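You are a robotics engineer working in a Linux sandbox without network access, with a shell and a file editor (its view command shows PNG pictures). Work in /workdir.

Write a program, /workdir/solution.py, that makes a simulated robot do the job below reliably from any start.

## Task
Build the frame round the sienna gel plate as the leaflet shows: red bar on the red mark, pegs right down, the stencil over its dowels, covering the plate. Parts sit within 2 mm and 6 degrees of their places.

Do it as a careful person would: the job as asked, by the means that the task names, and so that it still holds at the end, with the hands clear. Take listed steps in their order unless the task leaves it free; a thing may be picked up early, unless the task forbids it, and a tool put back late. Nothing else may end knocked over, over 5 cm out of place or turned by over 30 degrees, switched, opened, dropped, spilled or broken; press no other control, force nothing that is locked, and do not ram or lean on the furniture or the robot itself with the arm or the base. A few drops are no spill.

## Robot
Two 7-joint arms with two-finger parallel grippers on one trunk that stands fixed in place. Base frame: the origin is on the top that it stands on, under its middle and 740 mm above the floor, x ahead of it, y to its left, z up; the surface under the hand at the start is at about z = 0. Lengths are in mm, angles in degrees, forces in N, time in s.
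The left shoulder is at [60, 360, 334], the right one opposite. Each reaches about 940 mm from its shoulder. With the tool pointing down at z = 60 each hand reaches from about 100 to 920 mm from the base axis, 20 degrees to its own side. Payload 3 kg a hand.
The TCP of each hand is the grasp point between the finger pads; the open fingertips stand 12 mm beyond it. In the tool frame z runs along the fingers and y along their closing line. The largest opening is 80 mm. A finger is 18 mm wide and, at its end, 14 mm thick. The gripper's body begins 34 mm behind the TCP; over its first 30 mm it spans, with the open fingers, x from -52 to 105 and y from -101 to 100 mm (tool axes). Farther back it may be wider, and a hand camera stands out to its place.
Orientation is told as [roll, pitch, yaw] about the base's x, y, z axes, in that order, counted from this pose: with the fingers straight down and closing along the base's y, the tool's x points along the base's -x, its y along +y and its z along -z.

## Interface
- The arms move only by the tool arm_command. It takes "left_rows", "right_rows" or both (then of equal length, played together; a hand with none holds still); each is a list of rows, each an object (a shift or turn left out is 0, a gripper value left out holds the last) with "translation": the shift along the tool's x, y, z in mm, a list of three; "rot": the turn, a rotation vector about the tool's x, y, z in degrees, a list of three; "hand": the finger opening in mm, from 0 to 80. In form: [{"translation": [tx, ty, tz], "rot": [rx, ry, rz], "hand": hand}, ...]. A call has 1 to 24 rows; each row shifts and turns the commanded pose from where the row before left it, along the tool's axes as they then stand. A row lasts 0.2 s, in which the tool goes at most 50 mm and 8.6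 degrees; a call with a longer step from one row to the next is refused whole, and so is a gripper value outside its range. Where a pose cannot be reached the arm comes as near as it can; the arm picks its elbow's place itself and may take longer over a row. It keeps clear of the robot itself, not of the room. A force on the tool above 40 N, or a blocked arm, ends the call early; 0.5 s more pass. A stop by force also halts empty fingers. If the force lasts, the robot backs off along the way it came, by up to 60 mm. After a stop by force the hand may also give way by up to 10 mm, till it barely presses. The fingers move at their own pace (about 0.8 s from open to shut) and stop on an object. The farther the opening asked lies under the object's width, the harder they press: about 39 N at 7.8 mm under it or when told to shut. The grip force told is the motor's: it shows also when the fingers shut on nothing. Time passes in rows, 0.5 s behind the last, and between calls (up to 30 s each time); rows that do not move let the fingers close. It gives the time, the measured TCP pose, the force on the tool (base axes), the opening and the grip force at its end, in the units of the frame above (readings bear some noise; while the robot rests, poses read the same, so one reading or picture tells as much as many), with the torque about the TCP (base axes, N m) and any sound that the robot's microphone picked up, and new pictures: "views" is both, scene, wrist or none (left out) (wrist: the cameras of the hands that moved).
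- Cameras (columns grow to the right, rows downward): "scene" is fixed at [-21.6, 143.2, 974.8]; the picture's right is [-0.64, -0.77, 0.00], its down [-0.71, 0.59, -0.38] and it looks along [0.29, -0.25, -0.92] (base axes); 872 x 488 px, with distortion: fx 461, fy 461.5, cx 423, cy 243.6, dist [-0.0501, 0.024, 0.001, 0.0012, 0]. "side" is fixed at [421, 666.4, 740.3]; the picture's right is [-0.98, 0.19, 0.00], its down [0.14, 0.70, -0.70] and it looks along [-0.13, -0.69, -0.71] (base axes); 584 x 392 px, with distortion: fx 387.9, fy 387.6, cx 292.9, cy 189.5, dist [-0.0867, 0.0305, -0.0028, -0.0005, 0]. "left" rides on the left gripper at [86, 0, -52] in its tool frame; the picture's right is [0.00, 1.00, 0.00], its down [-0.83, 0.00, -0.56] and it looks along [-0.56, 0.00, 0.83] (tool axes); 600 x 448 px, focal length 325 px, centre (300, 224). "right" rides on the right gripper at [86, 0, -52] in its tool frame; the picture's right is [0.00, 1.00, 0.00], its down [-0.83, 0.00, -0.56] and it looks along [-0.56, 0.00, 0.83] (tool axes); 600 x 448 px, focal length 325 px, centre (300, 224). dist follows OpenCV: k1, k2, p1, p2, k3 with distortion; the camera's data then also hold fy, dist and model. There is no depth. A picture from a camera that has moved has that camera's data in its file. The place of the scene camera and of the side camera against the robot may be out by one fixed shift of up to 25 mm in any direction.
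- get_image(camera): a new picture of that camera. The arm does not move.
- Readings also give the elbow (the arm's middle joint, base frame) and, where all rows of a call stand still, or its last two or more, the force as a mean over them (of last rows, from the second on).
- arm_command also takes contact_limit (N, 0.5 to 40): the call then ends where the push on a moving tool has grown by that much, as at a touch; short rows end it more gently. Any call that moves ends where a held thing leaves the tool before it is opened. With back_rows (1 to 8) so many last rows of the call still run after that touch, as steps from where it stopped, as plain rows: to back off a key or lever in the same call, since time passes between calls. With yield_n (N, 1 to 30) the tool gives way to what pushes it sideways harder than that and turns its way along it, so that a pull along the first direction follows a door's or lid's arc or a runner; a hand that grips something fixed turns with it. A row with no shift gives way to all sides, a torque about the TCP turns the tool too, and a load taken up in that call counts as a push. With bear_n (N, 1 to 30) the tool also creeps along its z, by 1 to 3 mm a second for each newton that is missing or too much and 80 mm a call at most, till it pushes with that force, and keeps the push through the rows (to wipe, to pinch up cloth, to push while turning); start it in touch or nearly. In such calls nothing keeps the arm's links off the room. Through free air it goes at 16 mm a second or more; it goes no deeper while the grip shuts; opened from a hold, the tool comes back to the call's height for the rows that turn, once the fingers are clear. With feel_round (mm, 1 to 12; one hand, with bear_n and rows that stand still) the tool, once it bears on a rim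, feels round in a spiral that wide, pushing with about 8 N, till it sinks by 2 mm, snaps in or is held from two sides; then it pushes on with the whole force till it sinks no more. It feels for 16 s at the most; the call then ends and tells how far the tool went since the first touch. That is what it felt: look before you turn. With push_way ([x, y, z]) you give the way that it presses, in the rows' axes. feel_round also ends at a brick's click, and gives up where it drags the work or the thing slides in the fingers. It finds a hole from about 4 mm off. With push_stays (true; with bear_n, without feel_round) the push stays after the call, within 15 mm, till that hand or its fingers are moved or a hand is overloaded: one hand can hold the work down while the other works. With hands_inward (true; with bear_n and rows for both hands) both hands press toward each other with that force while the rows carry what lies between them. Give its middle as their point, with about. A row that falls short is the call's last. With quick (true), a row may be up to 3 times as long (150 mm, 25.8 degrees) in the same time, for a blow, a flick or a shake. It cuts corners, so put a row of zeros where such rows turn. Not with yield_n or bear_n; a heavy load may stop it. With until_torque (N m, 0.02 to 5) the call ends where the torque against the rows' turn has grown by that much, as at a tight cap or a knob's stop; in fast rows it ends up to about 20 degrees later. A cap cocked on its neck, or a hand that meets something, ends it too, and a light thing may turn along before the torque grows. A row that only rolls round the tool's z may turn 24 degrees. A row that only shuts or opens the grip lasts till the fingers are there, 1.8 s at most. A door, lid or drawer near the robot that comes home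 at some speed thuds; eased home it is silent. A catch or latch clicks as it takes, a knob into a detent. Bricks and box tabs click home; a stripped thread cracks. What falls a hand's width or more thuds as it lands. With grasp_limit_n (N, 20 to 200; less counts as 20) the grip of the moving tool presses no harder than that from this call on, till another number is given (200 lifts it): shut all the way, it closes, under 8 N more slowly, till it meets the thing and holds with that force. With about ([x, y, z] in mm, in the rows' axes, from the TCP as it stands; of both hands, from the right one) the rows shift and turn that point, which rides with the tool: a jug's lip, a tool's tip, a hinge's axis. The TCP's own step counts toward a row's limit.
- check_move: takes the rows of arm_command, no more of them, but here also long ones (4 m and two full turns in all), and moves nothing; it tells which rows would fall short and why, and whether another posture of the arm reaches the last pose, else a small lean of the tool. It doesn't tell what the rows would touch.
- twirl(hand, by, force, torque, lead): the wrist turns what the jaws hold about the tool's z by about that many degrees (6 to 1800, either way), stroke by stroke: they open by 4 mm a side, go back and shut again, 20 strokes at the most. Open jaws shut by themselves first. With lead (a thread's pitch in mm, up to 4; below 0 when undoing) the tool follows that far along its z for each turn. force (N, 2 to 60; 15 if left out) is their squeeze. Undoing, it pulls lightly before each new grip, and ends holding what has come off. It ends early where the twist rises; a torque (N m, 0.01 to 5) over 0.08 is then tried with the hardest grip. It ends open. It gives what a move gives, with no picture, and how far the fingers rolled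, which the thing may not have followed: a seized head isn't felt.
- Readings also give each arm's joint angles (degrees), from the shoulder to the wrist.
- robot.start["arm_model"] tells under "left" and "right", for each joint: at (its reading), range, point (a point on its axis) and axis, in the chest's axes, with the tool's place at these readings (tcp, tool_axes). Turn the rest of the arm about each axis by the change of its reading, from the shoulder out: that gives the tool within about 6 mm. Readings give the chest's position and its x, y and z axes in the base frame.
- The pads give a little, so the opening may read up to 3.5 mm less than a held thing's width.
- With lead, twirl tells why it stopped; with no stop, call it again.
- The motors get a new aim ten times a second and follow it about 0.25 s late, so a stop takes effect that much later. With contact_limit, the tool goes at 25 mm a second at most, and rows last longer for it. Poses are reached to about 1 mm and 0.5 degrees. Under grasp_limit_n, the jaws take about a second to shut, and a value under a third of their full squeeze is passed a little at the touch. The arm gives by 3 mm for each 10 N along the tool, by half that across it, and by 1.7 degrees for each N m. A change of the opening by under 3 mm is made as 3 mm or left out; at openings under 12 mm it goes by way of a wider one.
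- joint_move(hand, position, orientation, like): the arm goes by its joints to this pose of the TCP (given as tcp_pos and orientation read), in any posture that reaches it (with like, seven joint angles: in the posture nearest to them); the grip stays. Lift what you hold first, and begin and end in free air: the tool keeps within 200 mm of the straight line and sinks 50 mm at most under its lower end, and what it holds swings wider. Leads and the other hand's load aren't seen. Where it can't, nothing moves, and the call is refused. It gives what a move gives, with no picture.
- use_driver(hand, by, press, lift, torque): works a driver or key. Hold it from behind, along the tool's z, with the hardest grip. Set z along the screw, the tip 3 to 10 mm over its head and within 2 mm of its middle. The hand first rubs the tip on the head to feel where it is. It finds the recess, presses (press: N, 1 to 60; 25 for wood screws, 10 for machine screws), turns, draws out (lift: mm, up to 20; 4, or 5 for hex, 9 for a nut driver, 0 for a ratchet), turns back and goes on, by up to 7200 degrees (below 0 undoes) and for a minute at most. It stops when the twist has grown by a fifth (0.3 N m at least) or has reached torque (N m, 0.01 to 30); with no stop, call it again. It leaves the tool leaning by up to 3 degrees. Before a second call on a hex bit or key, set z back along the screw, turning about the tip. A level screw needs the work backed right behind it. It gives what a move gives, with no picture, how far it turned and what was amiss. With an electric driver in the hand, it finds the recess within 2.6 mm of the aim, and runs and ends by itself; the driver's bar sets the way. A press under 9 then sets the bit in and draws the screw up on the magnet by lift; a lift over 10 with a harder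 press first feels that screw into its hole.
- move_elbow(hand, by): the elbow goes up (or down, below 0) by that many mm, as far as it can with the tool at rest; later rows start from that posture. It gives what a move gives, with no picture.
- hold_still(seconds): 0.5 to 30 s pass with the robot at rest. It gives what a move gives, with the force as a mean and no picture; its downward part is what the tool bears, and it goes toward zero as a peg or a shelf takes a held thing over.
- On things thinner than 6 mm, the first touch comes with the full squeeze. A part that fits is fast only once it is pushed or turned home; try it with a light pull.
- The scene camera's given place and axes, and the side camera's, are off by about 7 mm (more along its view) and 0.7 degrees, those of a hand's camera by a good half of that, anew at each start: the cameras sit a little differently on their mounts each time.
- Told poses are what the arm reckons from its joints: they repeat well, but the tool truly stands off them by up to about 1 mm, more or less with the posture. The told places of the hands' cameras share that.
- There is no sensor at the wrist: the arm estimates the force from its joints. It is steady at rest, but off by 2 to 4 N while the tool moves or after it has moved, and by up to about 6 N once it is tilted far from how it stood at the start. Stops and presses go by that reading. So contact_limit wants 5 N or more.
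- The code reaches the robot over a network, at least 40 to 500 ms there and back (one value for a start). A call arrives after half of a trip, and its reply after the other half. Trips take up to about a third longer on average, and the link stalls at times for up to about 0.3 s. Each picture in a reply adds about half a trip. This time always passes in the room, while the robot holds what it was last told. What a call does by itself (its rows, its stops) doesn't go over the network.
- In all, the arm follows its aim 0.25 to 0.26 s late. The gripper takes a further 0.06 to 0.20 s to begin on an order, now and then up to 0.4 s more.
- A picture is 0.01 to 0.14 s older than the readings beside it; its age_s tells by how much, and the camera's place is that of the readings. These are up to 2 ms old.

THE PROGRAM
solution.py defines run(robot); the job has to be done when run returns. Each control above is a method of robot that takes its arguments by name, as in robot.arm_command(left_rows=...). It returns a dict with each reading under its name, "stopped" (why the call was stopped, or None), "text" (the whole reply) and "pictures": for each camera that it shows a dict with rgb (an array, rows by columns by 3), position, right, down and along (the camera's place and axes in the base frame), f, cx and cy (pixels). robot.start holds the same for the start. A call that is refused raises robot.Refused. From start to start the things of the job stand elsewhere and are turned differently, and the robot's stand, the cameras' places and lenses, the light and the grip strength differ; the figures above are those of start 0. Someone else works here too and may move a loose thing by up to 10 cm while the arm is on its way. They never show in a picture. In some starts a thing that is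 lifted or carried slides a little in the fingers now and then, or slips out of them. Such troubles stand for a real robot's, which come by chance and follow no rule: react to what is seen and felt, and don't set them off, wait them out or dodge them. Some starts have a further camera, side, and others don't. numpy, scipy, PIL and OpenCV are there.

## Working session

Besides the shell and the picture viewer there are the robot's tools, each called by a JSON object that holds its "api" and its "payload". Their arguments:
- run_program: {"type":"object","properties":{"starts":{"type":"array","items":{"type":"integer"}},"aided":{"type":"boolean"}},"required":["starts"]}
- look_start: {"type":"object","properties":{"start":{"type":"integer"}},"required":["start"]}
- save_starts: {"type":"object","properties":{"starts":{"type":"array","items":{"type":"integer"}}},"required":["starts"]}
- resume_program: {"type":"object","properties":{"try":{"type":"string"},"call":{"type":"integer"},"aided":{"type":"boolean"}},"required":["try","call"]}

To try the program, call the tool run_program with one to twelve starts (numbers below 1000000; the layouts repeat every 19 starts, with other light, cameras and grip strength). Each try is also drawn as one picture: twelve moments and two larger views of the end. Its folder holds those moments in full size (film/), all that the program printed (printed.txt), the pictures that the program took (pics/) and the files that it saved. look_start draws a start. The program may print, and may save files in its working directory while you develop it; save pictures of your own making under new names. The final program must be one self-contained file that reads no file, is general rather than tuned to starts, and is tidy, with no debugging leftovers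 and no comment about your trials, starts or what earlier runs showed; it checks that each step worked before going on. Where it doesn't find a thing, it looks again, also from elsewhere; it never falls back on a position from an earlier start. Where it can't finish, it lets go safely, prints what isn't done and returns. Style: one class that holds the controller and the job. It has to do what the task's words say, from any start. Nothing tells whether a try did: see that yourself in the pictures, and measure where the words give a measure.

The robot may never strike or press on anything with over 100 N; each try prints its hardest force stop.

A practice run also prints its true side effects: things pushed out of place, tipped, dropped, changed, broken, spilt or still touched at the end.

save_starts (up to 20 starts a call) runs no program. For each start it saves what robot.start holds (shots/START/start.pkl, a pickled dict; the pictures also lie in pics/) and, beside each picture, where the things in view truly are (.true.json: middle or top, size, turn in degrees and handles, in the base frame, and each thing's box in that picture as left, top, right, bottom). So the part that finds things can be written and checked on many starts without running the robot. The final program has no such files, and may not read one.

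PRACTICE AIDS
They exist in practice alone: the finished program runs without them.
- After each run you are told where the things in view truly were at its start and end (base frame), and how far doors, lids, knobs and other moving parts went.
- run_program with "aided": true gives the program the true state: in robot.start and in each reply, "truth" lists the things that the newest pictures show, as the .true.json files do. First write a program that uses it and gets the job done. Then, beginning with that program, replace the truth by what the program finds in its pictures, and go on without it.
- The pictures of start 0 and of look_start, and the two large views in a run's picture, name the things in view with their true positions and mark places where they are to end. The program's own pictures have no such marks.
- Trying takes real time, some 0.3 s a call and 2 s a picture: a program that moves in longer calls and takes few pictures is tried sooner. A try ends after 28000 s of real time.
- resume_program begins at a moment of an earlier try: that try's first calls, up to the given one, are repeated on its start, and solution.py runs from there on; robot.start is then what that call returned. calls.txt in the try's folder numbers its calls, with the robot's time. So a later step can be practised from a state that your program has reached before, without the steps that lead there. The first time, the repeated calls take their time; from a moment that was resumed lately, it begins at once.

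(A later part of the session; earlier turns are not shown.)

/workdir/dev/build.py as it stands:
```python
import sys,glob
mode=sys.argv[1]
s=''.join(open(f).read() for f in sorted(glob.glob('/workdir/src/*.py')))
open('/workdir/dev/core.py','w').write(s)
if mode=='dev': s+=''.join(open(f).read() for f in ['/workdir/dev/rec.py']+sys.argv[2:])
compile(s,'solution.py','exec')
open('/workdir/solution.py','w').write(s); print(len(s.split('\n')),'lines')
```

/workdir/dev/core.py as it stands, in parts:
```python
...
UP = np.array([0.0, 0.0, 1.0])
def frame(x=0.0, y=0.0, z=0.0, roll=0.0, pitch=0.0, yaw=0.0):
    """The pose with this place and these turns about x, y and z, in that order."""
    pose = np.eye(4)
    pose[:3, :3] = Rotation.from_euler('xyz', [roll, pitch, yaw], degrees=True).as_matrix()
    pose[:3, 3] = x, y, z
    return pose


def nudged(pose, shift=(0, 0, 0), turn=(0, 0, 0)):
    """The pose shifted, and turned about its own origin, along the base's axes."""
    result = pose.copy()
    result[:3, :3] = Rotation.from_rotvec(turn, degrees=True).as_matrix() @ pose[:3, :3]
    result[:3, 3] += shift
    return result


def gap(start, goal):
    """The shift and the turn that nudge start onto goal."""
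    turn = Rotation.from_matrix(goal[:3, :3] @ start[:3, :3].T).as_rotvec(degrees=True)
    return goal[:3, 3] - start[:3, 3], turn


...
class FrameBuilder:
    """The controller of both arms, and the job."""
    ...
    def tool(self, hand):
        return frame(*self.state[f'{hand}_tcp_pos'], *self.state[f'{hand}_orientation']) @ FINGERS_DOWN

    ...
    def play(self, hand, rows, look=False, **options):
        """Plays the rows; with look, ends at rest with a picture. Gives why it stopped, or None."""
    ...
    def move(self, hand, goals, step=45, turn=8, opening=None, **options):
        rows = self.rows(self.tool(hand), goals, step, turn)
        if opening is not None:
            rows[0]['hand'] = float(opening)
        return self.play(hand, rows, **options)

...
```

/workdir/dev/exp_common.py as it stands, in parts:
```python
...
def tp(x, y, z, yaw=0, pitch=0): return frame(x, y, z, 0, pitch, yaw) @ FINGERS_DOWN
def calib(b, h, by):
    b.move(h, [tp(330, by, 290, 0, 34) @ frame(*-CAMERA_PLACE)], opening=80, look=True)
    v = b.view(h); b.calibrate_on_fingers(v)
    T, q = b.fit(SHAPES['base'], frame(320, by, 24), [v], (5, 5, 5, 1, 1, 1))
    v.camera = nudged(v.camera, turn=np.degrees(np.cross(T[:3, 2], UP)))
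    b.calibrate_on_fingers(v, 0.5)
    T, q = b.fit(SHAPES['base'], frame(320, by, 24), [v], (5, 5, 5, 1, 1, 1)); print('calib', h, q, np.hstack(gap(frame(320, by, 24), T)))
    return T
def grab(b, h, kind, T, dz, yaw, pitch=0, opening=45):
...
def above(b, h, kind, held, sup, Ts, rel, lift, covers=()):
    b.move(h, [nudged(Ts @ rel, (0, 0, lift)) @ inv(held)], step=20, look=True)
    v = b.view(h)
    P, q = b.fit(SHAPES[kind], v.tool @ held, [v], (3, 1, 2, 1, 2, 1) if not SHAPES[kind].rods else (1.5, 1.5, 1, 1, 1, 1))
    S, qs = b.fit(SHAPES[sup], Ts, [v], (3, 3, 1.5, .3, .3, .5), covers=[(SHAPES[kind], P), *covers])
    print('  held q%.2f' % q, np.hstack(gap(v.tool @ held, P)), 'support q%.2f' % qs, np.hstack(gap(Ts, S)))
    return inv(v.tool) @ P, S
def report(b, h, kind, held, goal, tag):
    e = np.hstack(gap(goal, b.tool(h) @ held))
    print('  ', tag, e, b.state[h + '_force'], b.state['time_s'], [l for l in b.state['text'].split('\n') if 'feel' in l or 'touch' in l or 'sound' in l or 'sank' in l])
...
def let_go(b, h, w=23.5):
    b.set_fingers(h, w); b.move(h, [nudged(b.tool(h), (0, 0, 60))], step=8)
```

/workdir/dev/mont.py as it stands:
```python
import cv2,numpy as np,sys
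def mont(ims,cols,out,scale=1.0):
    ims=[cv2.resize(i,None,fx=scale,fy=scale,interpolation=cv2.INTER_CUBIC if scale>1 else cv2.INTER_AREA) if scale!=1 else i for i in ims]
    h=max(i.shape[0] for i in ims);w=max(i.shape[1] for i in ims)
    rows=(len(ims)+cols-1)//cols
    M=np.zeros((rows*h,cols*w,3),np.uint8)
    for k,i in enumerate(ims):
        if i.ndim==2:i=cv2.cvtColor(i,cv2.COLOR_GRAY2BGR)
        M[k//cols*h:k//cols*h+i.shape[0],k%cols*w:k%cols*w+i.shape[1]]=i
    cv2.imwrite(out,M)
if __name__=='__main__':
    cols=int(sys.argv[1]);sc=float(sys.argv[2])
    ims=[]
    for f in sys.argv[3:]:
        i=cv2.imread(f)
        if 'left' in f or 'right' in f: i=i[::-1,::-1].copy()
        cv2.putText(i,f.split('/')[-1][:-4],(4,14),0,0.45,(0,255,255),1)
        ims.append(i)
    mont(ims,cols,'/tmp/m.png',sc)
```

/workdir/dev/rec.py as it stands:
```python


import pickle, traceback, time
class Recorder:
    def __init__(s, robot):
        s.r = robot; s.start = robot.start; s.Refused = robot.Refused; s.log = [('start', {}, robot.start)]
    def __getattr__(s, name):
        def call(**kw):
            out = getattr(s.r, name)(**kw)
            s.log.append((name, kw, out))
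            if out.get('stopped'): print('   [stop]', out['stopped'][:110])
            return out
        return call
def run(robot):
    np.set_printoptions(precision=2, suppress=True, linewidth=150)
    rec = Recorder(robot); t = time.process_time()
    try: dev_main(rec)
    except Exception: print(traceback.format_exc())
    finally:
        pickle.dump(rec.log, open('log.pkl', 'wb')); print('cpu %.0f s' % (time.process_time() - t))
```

{"api": "run_program", "payload": {"starts": [0], "aided": true}}

```text
start 0: the program ran to its end; ended at 129 s after 62 calls; force stops 0; side effects: none; picture: runs/015_start0/film.png
truly, at the start (base frame, mm): dark side bar middle [385.0, 183.0, 22.0], turned -88.0 degrees; dark side bar middle [385.0, -167.0, 22.0], turned -92.0 degrees; pale front bar middle [385.0, -227.0, 20.0], turned 1.0 degrees; red back bar middle [385.0, -287.0, 20.0], turned -1.0 degrees; yellow peg middle [245.0, -167.0, 30.0], turned -90.0 degrees; yellow peg middle [245.0, -217.0, 30.0], turned -90.0 degrees; yellow peg middle [245.0, -267.0, 30.0], turned -90.0 degrees; yellow peg middle [245.0, -317.0, 30.0], turned -90.0 degrees; register dowel middle [232.0, 155.0, 30.0], turned 81.0 degrees; register dowel middle [245.0, 258.0, 30.0], turned -90.0 degrees; framed pebble stencil middle [351.0, 309.0, 19.0], turned -145.0 degrees; frame leaflet middle [620.0, 8.0, 133.0], turned -90.0 degrees; frame project board middle [355.0, 8.0, 16.0], turned -90.0 degrees; gel plate base middle [320.0, 8.0, 26.0], turned -90.0 degrees; teal t-shirt middle [329.0, -496.0, 32.0], its own corners (two of the hem, then the upper outer ends) [[241.0, -504.0, 2.0], [314.0, -491.0, 1.0], [374.0, -594.0, 1.0], [270.0, -420.0, 1.0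]], the middle of its top edge [416.0, -519.0, 2.0], 21% lying open
truly, at the end (base frame, mm): dark side bar middle [319.0, 98.0, 31.0], turned -90.0 degrees; dark side bar middle [319.0, -82.0, 31.0], turned -90.0 degrees; pale front bar middle [256.0, 8.0, 32.0], turned 90.0 degrees; red back bar middle [384.0, 8.0, 32.0], turned 90.0 degrees; yellow peg middle [245.0, -167.0, 30.0], turned -90.0 degrees; yellow peg middle [245.0, -217.0, 30.0], turned -90.0 degrees; yellow peg middle [245.0, -267.0, 30.0], turned -90.0 degrees; yellow peg middle [245.0, -317.0, 30.0], turned -90.0 degrees; register dowel middle [232.0, 155.0, 30.0], turned 81.0 degrees; register dowel middle [245.0, 258.0, 30.0], turned -90.0 degrees; framed pebble stencil middle [351.0, 309.0, 19.0], turned -145.0 degrees; gel plate base middle [320.0, 8.0, 26.0], turned -90.0 degrees; frame project board middle [355.0, 8.0, 16.0], turned -90.0 degrees; frame leaflet middle [620.0, 8.0, 133.0], turned -90.0 degrees; spotted cloth middle [332.0, 521.0, 15.0], its own corners [[468.0, 591.0, 1.0], [253.0, 601.0, 1.0], [205.0, 443.0, 1.0], [448.0, 453.0, 2.0]], 38% lying open
calib right 0.8815325795146245 [ 0.21 -0.06 -0.62  0.07 -0.    0.03]
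see side bar 0.86 [-0.46  0.46 -0.21  0.03  0.03  0.13]
grip 19.1 38.9
  held q0.54 [ 0.22 -0.04  0.41  0.35 -1.17 -0.47] support q0.89 [-1.2  -0.08  0.49  0.13 -0.2   0.2 ]
   roll [-0.03  0.07  0.65  0.26  0.07 -0.07] [2.8, -1.6, 4.7] 28.1 []
see side bar 0.85 [-1.03  0.49 -0.37  0.03  0.09  0.14]
grip 19.1 38.6
  held q0.60 [ 0.18  0.36 -0.62  0.33  0.14 -0.21] support q0.91 [-1.07  0.86 -0.12 -0.01 -0.15  0.01]
   roll [-0.33  0.2  -0.14 -0.29 -0.01 -0.02] [0.7, -2.3, 1.7] 52.1 []
see red bar 0.90 [-0.48  0.33  0.2   0.09  0.26  0.07]
grip 19.1 39.0
  held q0.81 [-0.43  0.47 -1.18  0.15 -0.02  0.12] support q0.85 [-0.7   0.13  0.4  -0.03  0.01  0.07]
   in notch [ 0.9  -0.22  8.15 -0.26  0.15  0.08] [-1.4, -2.6, -1.4] 76.7 []
pushed [ 0.2   0.13  0.63  0.15 -0.21 -0.  ] [0.6, 0.2, -1.2]
after 0.910130151408377 [ 0.07 -0.74  0.88 -0.48  0.   -0.  ]
[('dark', [320.0, 98.0, 31.0], 0), ('dark', [320.0, -82.0, 31.0], 0), ('pale', [385.0, -227.0, 20.0], 0), ('red ', [384.0, 8.0, 32.0], 0)]
see pale bar 0.92 [-0.21  0.19  0.72  0.07  0.39  0.17]
grip 19.1 39.1
  held q0.82 [ 0.2   0.25  0.27  0.46  0.04 -0.14] support q0.88 [-1.15  0.39  0.7  -0.17 -0.27  0.17]
   in notch [-0.02  0.6   8.72  0.07 -0.01  0.04] [1.2, 0.2, -0.5] 111.3 []
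pushed [ 0.57 -0.15  0.43  0.2   0.18  0.  ] [-0.1, -2.7, 0.1]
after 0.9019235462828903 [ 0.52 -1.54  1.48 -0.25  0.04 -0.08]
[('dark', [319.0, 98.0, 31.0], 0), ('dark', [319.0, -82.0, 31.0], 0), ('pale', [256.0, 8.0, 32.0], 0), ('red ', [384.0, 8.0, 32.0], 0)]
calib right 0.6314714643665073 [-0.07  0.72 -0.8   0.04 -0.    0.14]
cpu 2 s
```

```bash
cd /workdir && cat > dev/exp6.py <<'E'

def dev_main(robot):
    b = FrameBuilder(robot); by = 8; rng = np.random.default_rng(0)
    B = calib(b, 'right', by); B = frame(319.8, 8.2, 24)
    bars = {1: ('red bar', B @ frame(64, 0, 8, yaw=90)), -1: ('pale bar', B @ frame(-64, 0, 8, yaw=90))}
    b.move('right', [tp(400, -540, 300, -30)]); b.move('left', [tp(430, 250, 300)]); calib(b, 'left', by)
    for h, py, sx, sy, pitch, yaw in (('left', -167, 1, 1, 0, -45), ('left', -217, -1, -1, 0, -45), ('right', -267, 1, -1, 30, 0), ('right', -317, -1, 1, 30, 0)):
        if py == -267: b.move('left', [tp(400, 0, 200), tp(400, 540, 300, 30)])
        b.move(h, [tp(330, py, 150, yaw, pitch)])
        held = grab(b, h, 'peg', frame(245, py, 29.5), 18.6 + pitch * .08, yaw, pitch, 30)
        kind, S = bars[sx]; rel = frame(90 * sy, 0, 2.5)
        R = b.tool(h) @ held; rel[:3, :3] = S[:3, :3].T @ R[:3, :3]
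        b.move(h, [nudged(S @ rel, (0, 0, 50)) @ inv(held)], step=25)
        for k in range(3):
            held, S = above(b, h, 'peg', held, kind, S, rel, 29)
            P = b.tool(h) @ held; print('  lean', np.degrees(P[:2, 2]))
            goal = S @ rel @ frame(*(rng.normal(size=2) * .4 * (k > 0)), 0)
            b.move(h, [nudged(goal, (0, 0, 25)) @ inv(held)], step=2); report(b, h, 'peg', held, goal, 'pre')
            for j in range(3):
                b.play(h, [{}] * 3, bear_n=12, feel_round=3, **({'push_way': (-UP @ b.tool(h)[:3, :3]).tolist()} if pitch else {})); report(b, h, 'peg', held, goal, 'feel')
                if gap(goal, b.tool(h) @ held)[0][2] < 1.5: break
            if k < 2: b.move(h, [nudged(b.tool(h), (0, 0, 28))], step=3)
        let_go(b, h, 26)
    calib(b, h, by)
E
python dev/build.py dev dev/exp_common.py dev/exp6.py
```

```text
401 lines
```

{"api": "resume_program", "payload": {"try": "runs/015_start0", "call": 62, "aided": true}}

```text
start 0: the program ran to its end; ended at 423 s after 94 calls; force stops 1, the hardest at 40 N; side effects: none; picture: runs/016_start0/film.png
truly, at the start (base frame, mm): dark side bar middle [385.0, 183.0, 22.0], turned -88.0 degrees; dark side bar middle [385.0, -167.0, 22.0], turned -92.0 degrees; pale front bar middle [385.0, -227.0, 20.0], turned 1.0 degrees; red back bar middle [385.0, -287.0, 20.0], turned -1.0 degrees; yellow peg middle [245.0, -167.0, 30.0], turned -90.0 degrees; yellow peg middle [245.0, -217.0, 30.0], turned -90.0 degrees; yellow peg middle [245.0, -267.0, 30.0], turned -90.0 degrees; yellow peg middle [245.0, -317.0, 30.0], turned -90.0 degrees; register dowel middle [232.0, 155.0, 30.0], turned 81.0 degrees; register dowel middle [245.0, 258.0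, 30.0], turned -90.0 degrees; framed pebble stencil middle [351.0, 309.0, 19.0], turned -145.0 degrees; frame leaflet middle [620.0, 8.0, 133.0], turned -90.0 degrees; frame project board middle [355.0, 8.0, 16.0], turned -90.0 degrees; gel plate base middle [320.0, 8.0, 26.0], turned -90.0 degrees; teal t-shirt middle [329.0, -496.0, 32.0], its own corners (two of the hem, then the upper outer ends) [[241.0, -504.0, 2.0], [314.0, -491.0, 1.0], [374.0, -594.0, 1.0], [270.0, -420.0, 1.0]], the middle of its top edge [416.0, -519.0, 2.0], 21% lying open
truly, at the end (base frame, mm): dark side bar middle [321.0, 97.0, 31.0], turned -90.0 degrees; dark side bar middle [321.0, -82.0, 31.0], turned -90.0 degrees; pale front bar middle [259.0, 7.0, 39.0], turned 89.0 degrees; red back bar middle [384.0, 8.0, 32.0], turned 90.0 degrees; yellow peg middle [385.0, 98.0, 36.0], turned -89.0 degrees; yellow peg middle [257.0, -83.0, 36.0], turned -90.0 degrees; yellow peg middle [384.0, -83.0, 34.0], turned -87.0 degrees; yellow peg middle [261.0, 97.0, 50.0], turned -87.0 degrees; register dowel middle [232.0, 155.0, 30.0], turned 81.0 degrees; register dowel middle [245.0, 258.0, 30.0], turned -90.0 degrees; framed pebble stencil middle [351.0, 309.0, 19.0], turned -145.0 degrees; gel plate base middle [320.0, 8.0, 26.0], turned -90.0 degrees; frame project board middle [355.0, 8.0, 16.0], turned -90.0 degrees; frame leaflet middle [620.0, 8.0, 133.0], turned -90.0 degrees; spotted cloth middle [332.0, 521.0, 15.0], its own corners [[468.0, 591.0, 1.0], [253.0, 601.0, 1.0], [205.0, 443.0, 1.0], [448.0, 453.0, 2.0]], 38% lying open
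t hand): it sank and bears again, or is held from two sides; the commanded pose is now the measured one']
  held q0.26 [ 0.49  0.37 -0.12 -0.07 -0.05 -0.  ] support q0.35 [-0.32 -0.72 -0.22  0.18  0.   -1.44]
  lean [-0.49  0.5 ]
   pre [-0.31  0.69 25.39  0.02 -0.06 -0.02] [0.8, -2.7, -3.7] 380.1 []
   [stop] stopped in row 3 (right hand): it sank and bears again, or is held from two sides; the commanded pose is now t
   feel [-1.9   0.39  3.31  1.68  1.01 -0.08] [-0.3, -0.7, -1.3] 386.5 ['the right tool went since the first touch: [-1.0, -1.5, -18.7]', 'stopped in row 3 (right hand): it sank and bears again, or is held from two sides; the commanded pose is now the measured one']
   [stop] stopped in row 3 (right hand): it sank and bears again, or is held from two sides; the commanded pose is now t
   feel [-2.77 -0.66 -0.18  2.37  0.62  0.53] [-0.5, 1.6, -0.9] 392.9 ['the right tool went since the first touch: [-1.1, -1.5, -3.6]', 'stopped in row 3 (right hand): it sank and bears again, or is held from two sides; the commanded pose is now the measured one']
  held q0.24 [ 0.23 -0.2  -0.28 -0.1  -0.07 -0.  ] support q0.37 [ 3.49  0.51  0.21  0.02  0.   -0.16]
  lean [-0.55  0.7 ]
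   pre [-0.44 -0.25 25.47  0.08  0.27  0.04] [-1.6, 1.1, -2.7] 398.4 []
   [stop] stopped in row 3 (right hand): it sank and bears again, or is held from two sides; the commanded pose is now t
   feel [ 0.4  -1.6  13.08  1.29  0.15  0.44] [1.2, 1.2, -1.3] 405.6 ['the right tool went since the first touch: [0.7, -2.0, 0.1]', 'stopped in row 3 (right hand): it sank and bears again, or is held from two sides; the commanded pose is now the measured one']
   [stop] stopped in row 3 (right hand): it sank and bears again, or is held from two sides; the commanded pose is now t
   feel [ 0.13 -2.31 13.19  2.07  0.04  0.69] [-0.8, 1.5, -2.4] 411.7 ['the right tool went since the first touch: [-0.2, -1.1, 0.3]', 'stopped in row 3 (right hand): it sank and bears again, or is held from two sides; the commanded pose is now the measured one']
   [stop] stopped in row 3 (right hand): it sank and bears again, or is held from two sides; the commanded pose is now t
   feel [ 0.61 -2.43 13.2   2.85 -0.16  0.25] [2.5, 1.3, -2.2] 417.9 ['the right tool went since the first touch: [0.2, -0.9, 0.2]', 'stopped in row 3 (right hand): it sank and bears again, or is held from two sides; the commanded pose is now the measured one']
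calib right 0.6149788826479522 [-0.19 -0.15 -0.53  0.07  0.01  0.07]
cpu 3 s
```

```bash
cd /workdir && cat $(ls -d runs/* | tail -1)/printed.txt | cut -c1-200 | grep -v '\[stop\]' | head -70
```

```text
calib right 0.603991751640547 [-0.25  0.36 -0.67  0.06 -0.    0.03]
calib left 0.5904202245107291 [-0.84  0.03  0.88 -0.2  -0.    0.15]
see peg 0.54 [-0.01 -0.   -0.51  0.21  0.11 -0.  ]
grip 14.5 39.1
  held q0.62 [ 0.24 -0.16  0.1  -0.13  0.17  0.  ] support q0.79 [-0.04 -0.31  0.04  0.05 -0.08  0.11]
  lean [ 0.28 -0.07]
   pre [ 0.14 -0.41 25.27  0.24 -0.03 -0.21] [0.1, -0.5, -0.9] 155.9 []
   feel [ 0.7   0.05  2.67 -0.18  0.11 -0.01] [0.8, -0.1, 0.1] 161.3 ['the left tool went since the first touch: [0.1, 0.5, -15.5]', 'stopped in row 3 (left hand): it sank and bears again, or is held 
   feel [ 0.64  0.5  -0.43 -0.04 -0.03 -0.11] [0.6, -1.0, 0.5] 164.0 ['the left tool went since the first touch: [-0.1, 0.5, -2.7]']
  held q0.25 [-0.1  -0.18  0.01 -0.    0.15  0.  ] support q0.25 [ 0.33  1.05  0.23 -0.06 -0.02 -0.09]
  lean [ 0.22 -0.  ]
   pre [-1.01 -0.25 24.64 -0.19  0.2   0.17] [-0.5, -2.4, -1.9] 169.5 []
   feel [-1.75 -0.39 -0.26 -0.69 -0.01 -1.23] [0.5, -1.4, -0.5] 180.6 ['the left tool went since the first touch: [-1.4, 0.4, -2.7]', 'stopped in row 3 (left hand): it sank and bears again, or is held
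  held q0.29 [ 0.71 -0.28  0.29  0.02  0.   -0.  ] support q0.20 [-0.61  0.24  0.39 -0.06 -0.03 -0.06]
  lean [0.15 0.05]
   pre [ 0.2  -0.06 24.73  0.23 -0.13  0.13] [1.2, -0.5, -1.8] 186.1 []
   feel [ 1.37 -0.49  0.65 -1.47  1.28  0.32] [-1.6, -2.4, -1.6] 195.6 ['the left tool went since the first touch: [1.5, -0.1, -3.5]', 'stopped in row 3 (left hand): it sank and bears again, or is hel
see peg 0.51 [ 0.11 -0.24 -0.36  0.16  0.04  0.  ]
grip 14.5 39.3
  held q0.57 [ 0.68 -1.14  0.35  0.14 -0.18 -0.  ] support q0.80 [-0.17  0.74  1.07  0.07 -0.16  0.21]
  lean [ 0.15 -0.59]
   pre [-0.26  0.36 24.34  0.07 -0.01  0.29] [1.1, -1.3, -1.2] 213.3 []
   feel [ 0.38 -1.18  2.04 -0.35 -0.16  0.19] [0.9, -0.9, 0.1] 218.7 ['the left tool went since the first touch: [0.3, -0.9, -20.1]', 'stopped in row 3 (left hand): it sank and bears again, or is held
   feel [ 1.45 -0.71 -0.75 -0.78 -0.02  0.69] [-0.4, -1.4, 1.2] 229.6 ['the left tool went since the first touch: [0.9, 0.8, -2.7]', 'stopped in row 3 (left hand): it sank and bears again, or is held 
  held q0.31 [-0.64  0.39 -0.52 -0.14 -0.    0.  ] support q0.19 [-0.61 -0.19 -0.11  0.03 -0.   -0.09]
  lean [ 0.29 -0.16]
   pre [-0.59 -0.05 24.77  0.25  0.06  0.18] [-0.4, 0.6, -2.3] 234.9 []
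   feel [ 1.29 -0.34 -0.42  1.53 -0.5   0.16] [0.0, 0.4, 0.0] 239.7 ['the left tool went since the first touch: [1.4, -0.2, -14.1]', 'stopped in row 3 (left hand): it sank and bears again, or is held 
  held q0.38 [ 0.19 -0.09 -0.07  0.01 -0.   -0.  ] support q0.21 [ 1.71 -0.58  0.45 -0.05  0.01  0.13]
  lean [ 0.28 -0.6 ]
   pre [ 0.07  0.4  24.57  0.24 -0.02  0.05] [0.1, -0.7, -0.9] 245.0 []
   feel [ 0.01 -0.33 -1.02  1.38 -0.44  0.03] [0.6, -1.2, 0.1] 249.4 ['the left tool went since the first touch: [-0.3, -0.9, -6.6]', 'stopped in row 3 (left hand): it sank and bears again, or is held
see peg 0.59 [-0.11 -0.08 -0.24 -0.04 -0.04 -0.  ]
grip 14.3 39.4
  held q0.55 [-0.24 -0.27  0.01 -0.47  0.02 -0.  ] support q0.51 [-0.29  1.12  3.06 -0.21  0.04  0.8 ]
  lean [-0.02  0.85]
   pre [ 0.41 -0.69 25.38  0.09 -0.32 -0.3 ] [-0.8, -0.3, -0.7] 272.7 []
   feel [-1.58 -1.45 -4.72  0.97 -0.61 -0.09] [0.6, 1.9, -1.2] 283.3 ['the right tool went since the first touch: [-2.0, -1.5, -23.3]', 'stopped in row 3 (right hand): it sank and bears again, or is h
  held q0.23 [ 0.03  0.1   0.01 -0.02 -0.    0.  ] support q0.23 [-0.54 -1.61  0.11  0.06 -0.   -0.76]
  lean [-0.02  0.27]
   pre [ 0.26  0.63 24.98 -0.   -0.03  0.17] [0.8, 0.8, -3.3] 288.8 []
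   feel [-0.11 -0.32 -4.92  0.95 -0.1   2.62] [-0.1, 0.3, 2.6] 308.1 ['the right tool went since the first touch: [-0.7, -0.5, -0.6]']
  held q0.18 [ 0.02  0.1  -0.   -0.    0.02 -0.  ] support q0.23 [-0.29 -0.71  0.19 -0.01  0.01 -0.01]
  lean [0.29 0.62]
   pre [ 0.7   0.08 24.76  0.27 -0.01  0.23] [0.2, -0.7, -2.8] 313.6 []
   feel [-0.28  1.15  2.46  0.18 -0.32  0.18] [0.5, -0.2, -0.5] 320.2 ['the right tool went since the first touch: [-1.1, 0.8, -9.2]', 'stopped in row 3 (right hand): it sank and bears again, or is he
   feel [ 0.28  0.15 -4.94  0.44 -0.21  0.23] [-0.6, 2.0, 0.7] 324.2 ['the right tool went since the first touch: [0.6, -1.2, -7.6]', 'stopped in row 3 (right hand): it sank and bears again, or is hel
see peg 0.57 [ 0.09 -0.05 -0.23 -0.13 -0.26  0.  ]
grip 14.3 38.9
  held q0.57 [-0.38 -0.16  0.09 -0.04  0.02 -0.  ] support q0.76 [ 0.76 -0.31  0.31  0.04 -0.18 -0.64]
  lean [-0.24  0.6 ]
   pre [-0.24 -0.34 24.88 -0.08  0.1   0.14] [1.0, 0.5, -1.8] 343.9 []
   feel [ 1.07 -2.23 11.89  2.17  0.62  0.14] [0.2, -0.2, -0.6] 358.4 ['the right tool went since the first touch: [0.9, -3.5, -6.3]', 'stopped in row 3 (right hand): it sank and bears again, or is he
   feel [-2.17  1.19 10.19  1.13  1.    0.23] [-0.1, -1.1, -0.9] 366.9 ['the right tool went since the first touch: [-3.4, 3.7, -1.7]', 'stopped in row 3 (right hand): it sank and bears again, or is h
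   feel [-0.79 -1.47  6.01  3.46  0.77  0.59] [-1.2, 1.6, -2.5] 374.6 ['the right tool went since the first touch: [1.6, -3.5, -4.0]', 'stopped in row 3 (right hand): it sank and bears again, or is he
  held q0.26 [ 0.49  0.37 -0.12 -0.07 -0.05 -0.  ] support q0.35 [-0.32 -0.72 -0.22  0.18  0.   -1.44]
  lean [-0.49  0.5 ]
   pre [-0.31  0.69 25.39  0.02 -0.06 -0.02] [0.8, -2.7, -3.7] 380.1 []
   feel [-1.9   0.39  3.31  1.68  1.01 -0.08] [-0.3, -0.7, -1.3] 386.5 ['the right tool went since the first touch: [-1.0, -1.5, -18.7]', 'stopped in row 3 (right hand): it sank and bears again, or is
   feel [-2.77 -0.66 -0.18  2.37  0.62  0.53] [-0.5, 1.6, -0.9] 392.9 ['the right tool went since the first touch: [-1.1, -1.5, -3.6]', 'stopped in row 3 (right hand): it sank and bears again, or is h
  held q0.24 [ 0.23 -0.2  -0.28 -0.1  -0.07 -0.  ] support q0.37 [ 3.49  0.51  0.21  0.02  0.   -0.16]
  lean [-0.55  0.7 ]
   pre [-0.44 -0.25 25.47  0.08  0.27  0.04] [-1.6, 1.1, -2.7] 398.4 []
   feel [ 0.4  -1.6  13.08  1.29  0.15  0.44] [1.2, 1.2, -1.3] 405.6 ['the right tool went since the first touch: [0.7, -2.0, 0.1]', 'stopped in row 3 (right hand): it sank and bears again, or is held
   feel [ 0.13 -2.31 13.19  2.07  0.04  0.69] [-0.8, 1.5, -2.4] 411.7 ['the right tool went since the first touch: [-0.2, -1.1, 0.3]', 'stopped in row 3 (right hand): it sank and bears again, or is he
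   feel [ 0.61 -2.43 13.2   2.85 -0.16  0.25] [2.5, 1.3, -2.2] 417.9 ['the right tool went since the first touch: [0.2, -0.9, 0.2]', 'stopped in row 3 (right hand): it sank and bears again, or is held
calib right 0.6149788826479522 [-0.19 -0.15 -0.53  0.07  0.01  0.07]
cpu 3 s
```

```bash
cd /workdir && python - <<'E'
import pickle,sys,cv2,numpy as np
sys.path.insert(0,'dev')
from mont import mont
L=pickle.load(open('runs/016_start0/log.pkl','rb'))
idx=[i for i,(n,k,r) in enumerate(L) if r.get('pictures') and i]
print(idx)
ims=[]
for i in [idx[2],idx[3],idx[4],idx[7],idx[10],idx[11],idx[15],idx[16],idx[-1]]:
    p=L[i][2]['pictures']; im=list(p.values())[0]['rgb'][::-1,::-1,::-1]
    im=np.ascontiguousarray((255*(im/255)**.7).astype(np.uint8)); cv2.putText(im,str(i),(4,14),0,.5,(0,255,255)); ims.append(im)
mont(ims,3,'/tmp/m.png')
for i in idx:
    r=L[i][2]; print(i,[(t['name'][:4],t['centre'],t['tilt']) for t in r['truth'] if ('peg' in t['name'] and t['centre'][1]>-120) or 'back' in t['name'] or 'front' in t['name']])
E
```

```text
[1, 4, 6, 12, 17, 21, 27, 33, 38, 42, 49, 55, 59, 63, 70, 76, 82, 87, 94]
1 [('pale', [256.0, 8.0, 32.0], 0), ('red ', [384.0, 8.0, 32.0], 0)]
4 [('pale', [256.0, 8.0, 32.0], 0), ('red ', [384.0, 8.0, 32.0], 0)]
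6 [('pale', [256.0, 8.0, 32.0], 0), ('red ', [384.0, 8.0, 32.0], 0)]
12 [('pale', [256.0, 8.0, 32.0], 0), ('red ', [384.0, 8.0, 32.0], 0), ('yell', [384.0, 98.0, 63.0], 1)]
17 [('pale', [256.0, 7.0, 49.0], 7), ('red ', [384.0, 8.0, 58.0], 2), ('yell', [384.0, 98.0, 64.0], 1)]
21 [('pale', [257.0, 7.0, 47.0], 8), ('red ', [386.0, 10.0, 57.0], 2), ('yell', [384.0, 99.0, 64.0], 2)]
27 [('pale', [256.0, 8.0, 32.0], 0), ('red ', [385.0, 9.0, 37.0], 3), ('yell', [384.0, 99.0, 35.0], 2)]
33 [('pale', [256.0, 8.0, 32.0], 0), ('red ', [385.0, 9.0, 37.0], 3), ('yell', [384.0, 99.0, 35.0], 2), ('yell', [256.0, -82.0, 63.0], 1)]
38 [('pale', [257.0, 10.0, 60.0], 1), ('red ', [385.0, 9.0, 36.0], 4), ('yell', [384.0, 99.0, 35.0], 2), ('yell', [256.0, -81.0, 64.0], 1)]
42 [('pale', [255.0, 9.0, 61.0], 1), ('red ', [384.0, 9.0, 36.0], 4), ('yell', [384.0, 99.0, 35.0], 2), ('yell', [255.0, -81.0, 65.0], 0)]
49 [('pale', [257.0, 9.0, 37.0], 2), ('red ', [384.0, 9.0, 36.0], 4), ('yell', [384.0, 99.0, 35.0], 2), ('yell', [256.0, -82.0, 36.0], 1)]
55 [('pale', [257.0, 9.0, 37.0], 2), ('red ', [385.0, 9.0, 36.0], 6), ('yell', [384.0, 99.0, 36.0], 2), ('yell', [256.0, -82.0, 36.0], 1), ('yell', [384.0, -82.0, 65.0], 1)]
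59 [('pale', [257.0, 8.0, 38.0], 3), ('red ', [385.0, 9.0, 54.0], 6), ('yell', [385.0, 98.0, 47.0], 6), ('yell', [256.0, -82.0, 36.0], 2), ('yell', [386.0, -80.0, 68.0], 1)]
63 [('pale', [260.0, 8.0, 33.0], 1), ('red ', [388.0, 6.0, 56.0], 6), ('yell', [391.0, 96.0, 48.0], 7), ('yell', [256.0, -82.0, 35.0], 1), ('yell', [384.0, -83.0, 69.0], 1)]
70 [('pale', [257.0, 8.0, 32.0], 1), ('red ', [385.0, 8.0, 34.0], 1), ('yell', [386.0, 98.0, 39.0], 3), ('yell', [256.0, -82.0, 35.0], 2), ('yell', [383.0, -82.0, 34.0], 1)]
76 [('pale', [257.0, 8.0, 32.0], 1), ('red ', [385.0, 8.0, 34.0], 1), ('yell', [386.0, 98.0, 39.0], 3), ('yell', [256.0, -82.0, 35.0], 2), ('yell', [383.0, -82.0, 34.0], 1), ('yell', [256.0, 98.0, 65.0], 1)]
82 [('pale', [257.0, 9.0, 47.0], 5), ('red ', [384.0, 9.0, 33.0], 1), ('yell', [385.0, 99.0, 36.0], 3), ('yell', [256.0, -82.0, 41.0], 4), ('yell', [384.0, -81.0, 35.0], 1), ('yell', [257.0, 98.0, 65.0], 1)]
87 [('pale', [258.0, 8.0, 52.0], 5), ('red ', [384.0, 8.0, 33.0], 3), ('yell', [384.0, 98.0, 36.0], 2), ('yell', [257.0, -82.0, 46.0], 5), ('yell', [385.0, -82.0, 35.0], 2), ('yell', [259.0, 98.0, 65.0], 1)]
94 [('pale', [259.0, 7.0, 39.0], 4), ('red ', [384.0, 8.0, 32.0], 0), ('yell', [385.0, 98.0, 36.0], 2), ('yell', [257.0, -83.0, 36.0], 3), ('yell', [384.0, -83.0, 34.0], 1), ('yell', [261.0, 97.0, 50.0], 3)]
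```

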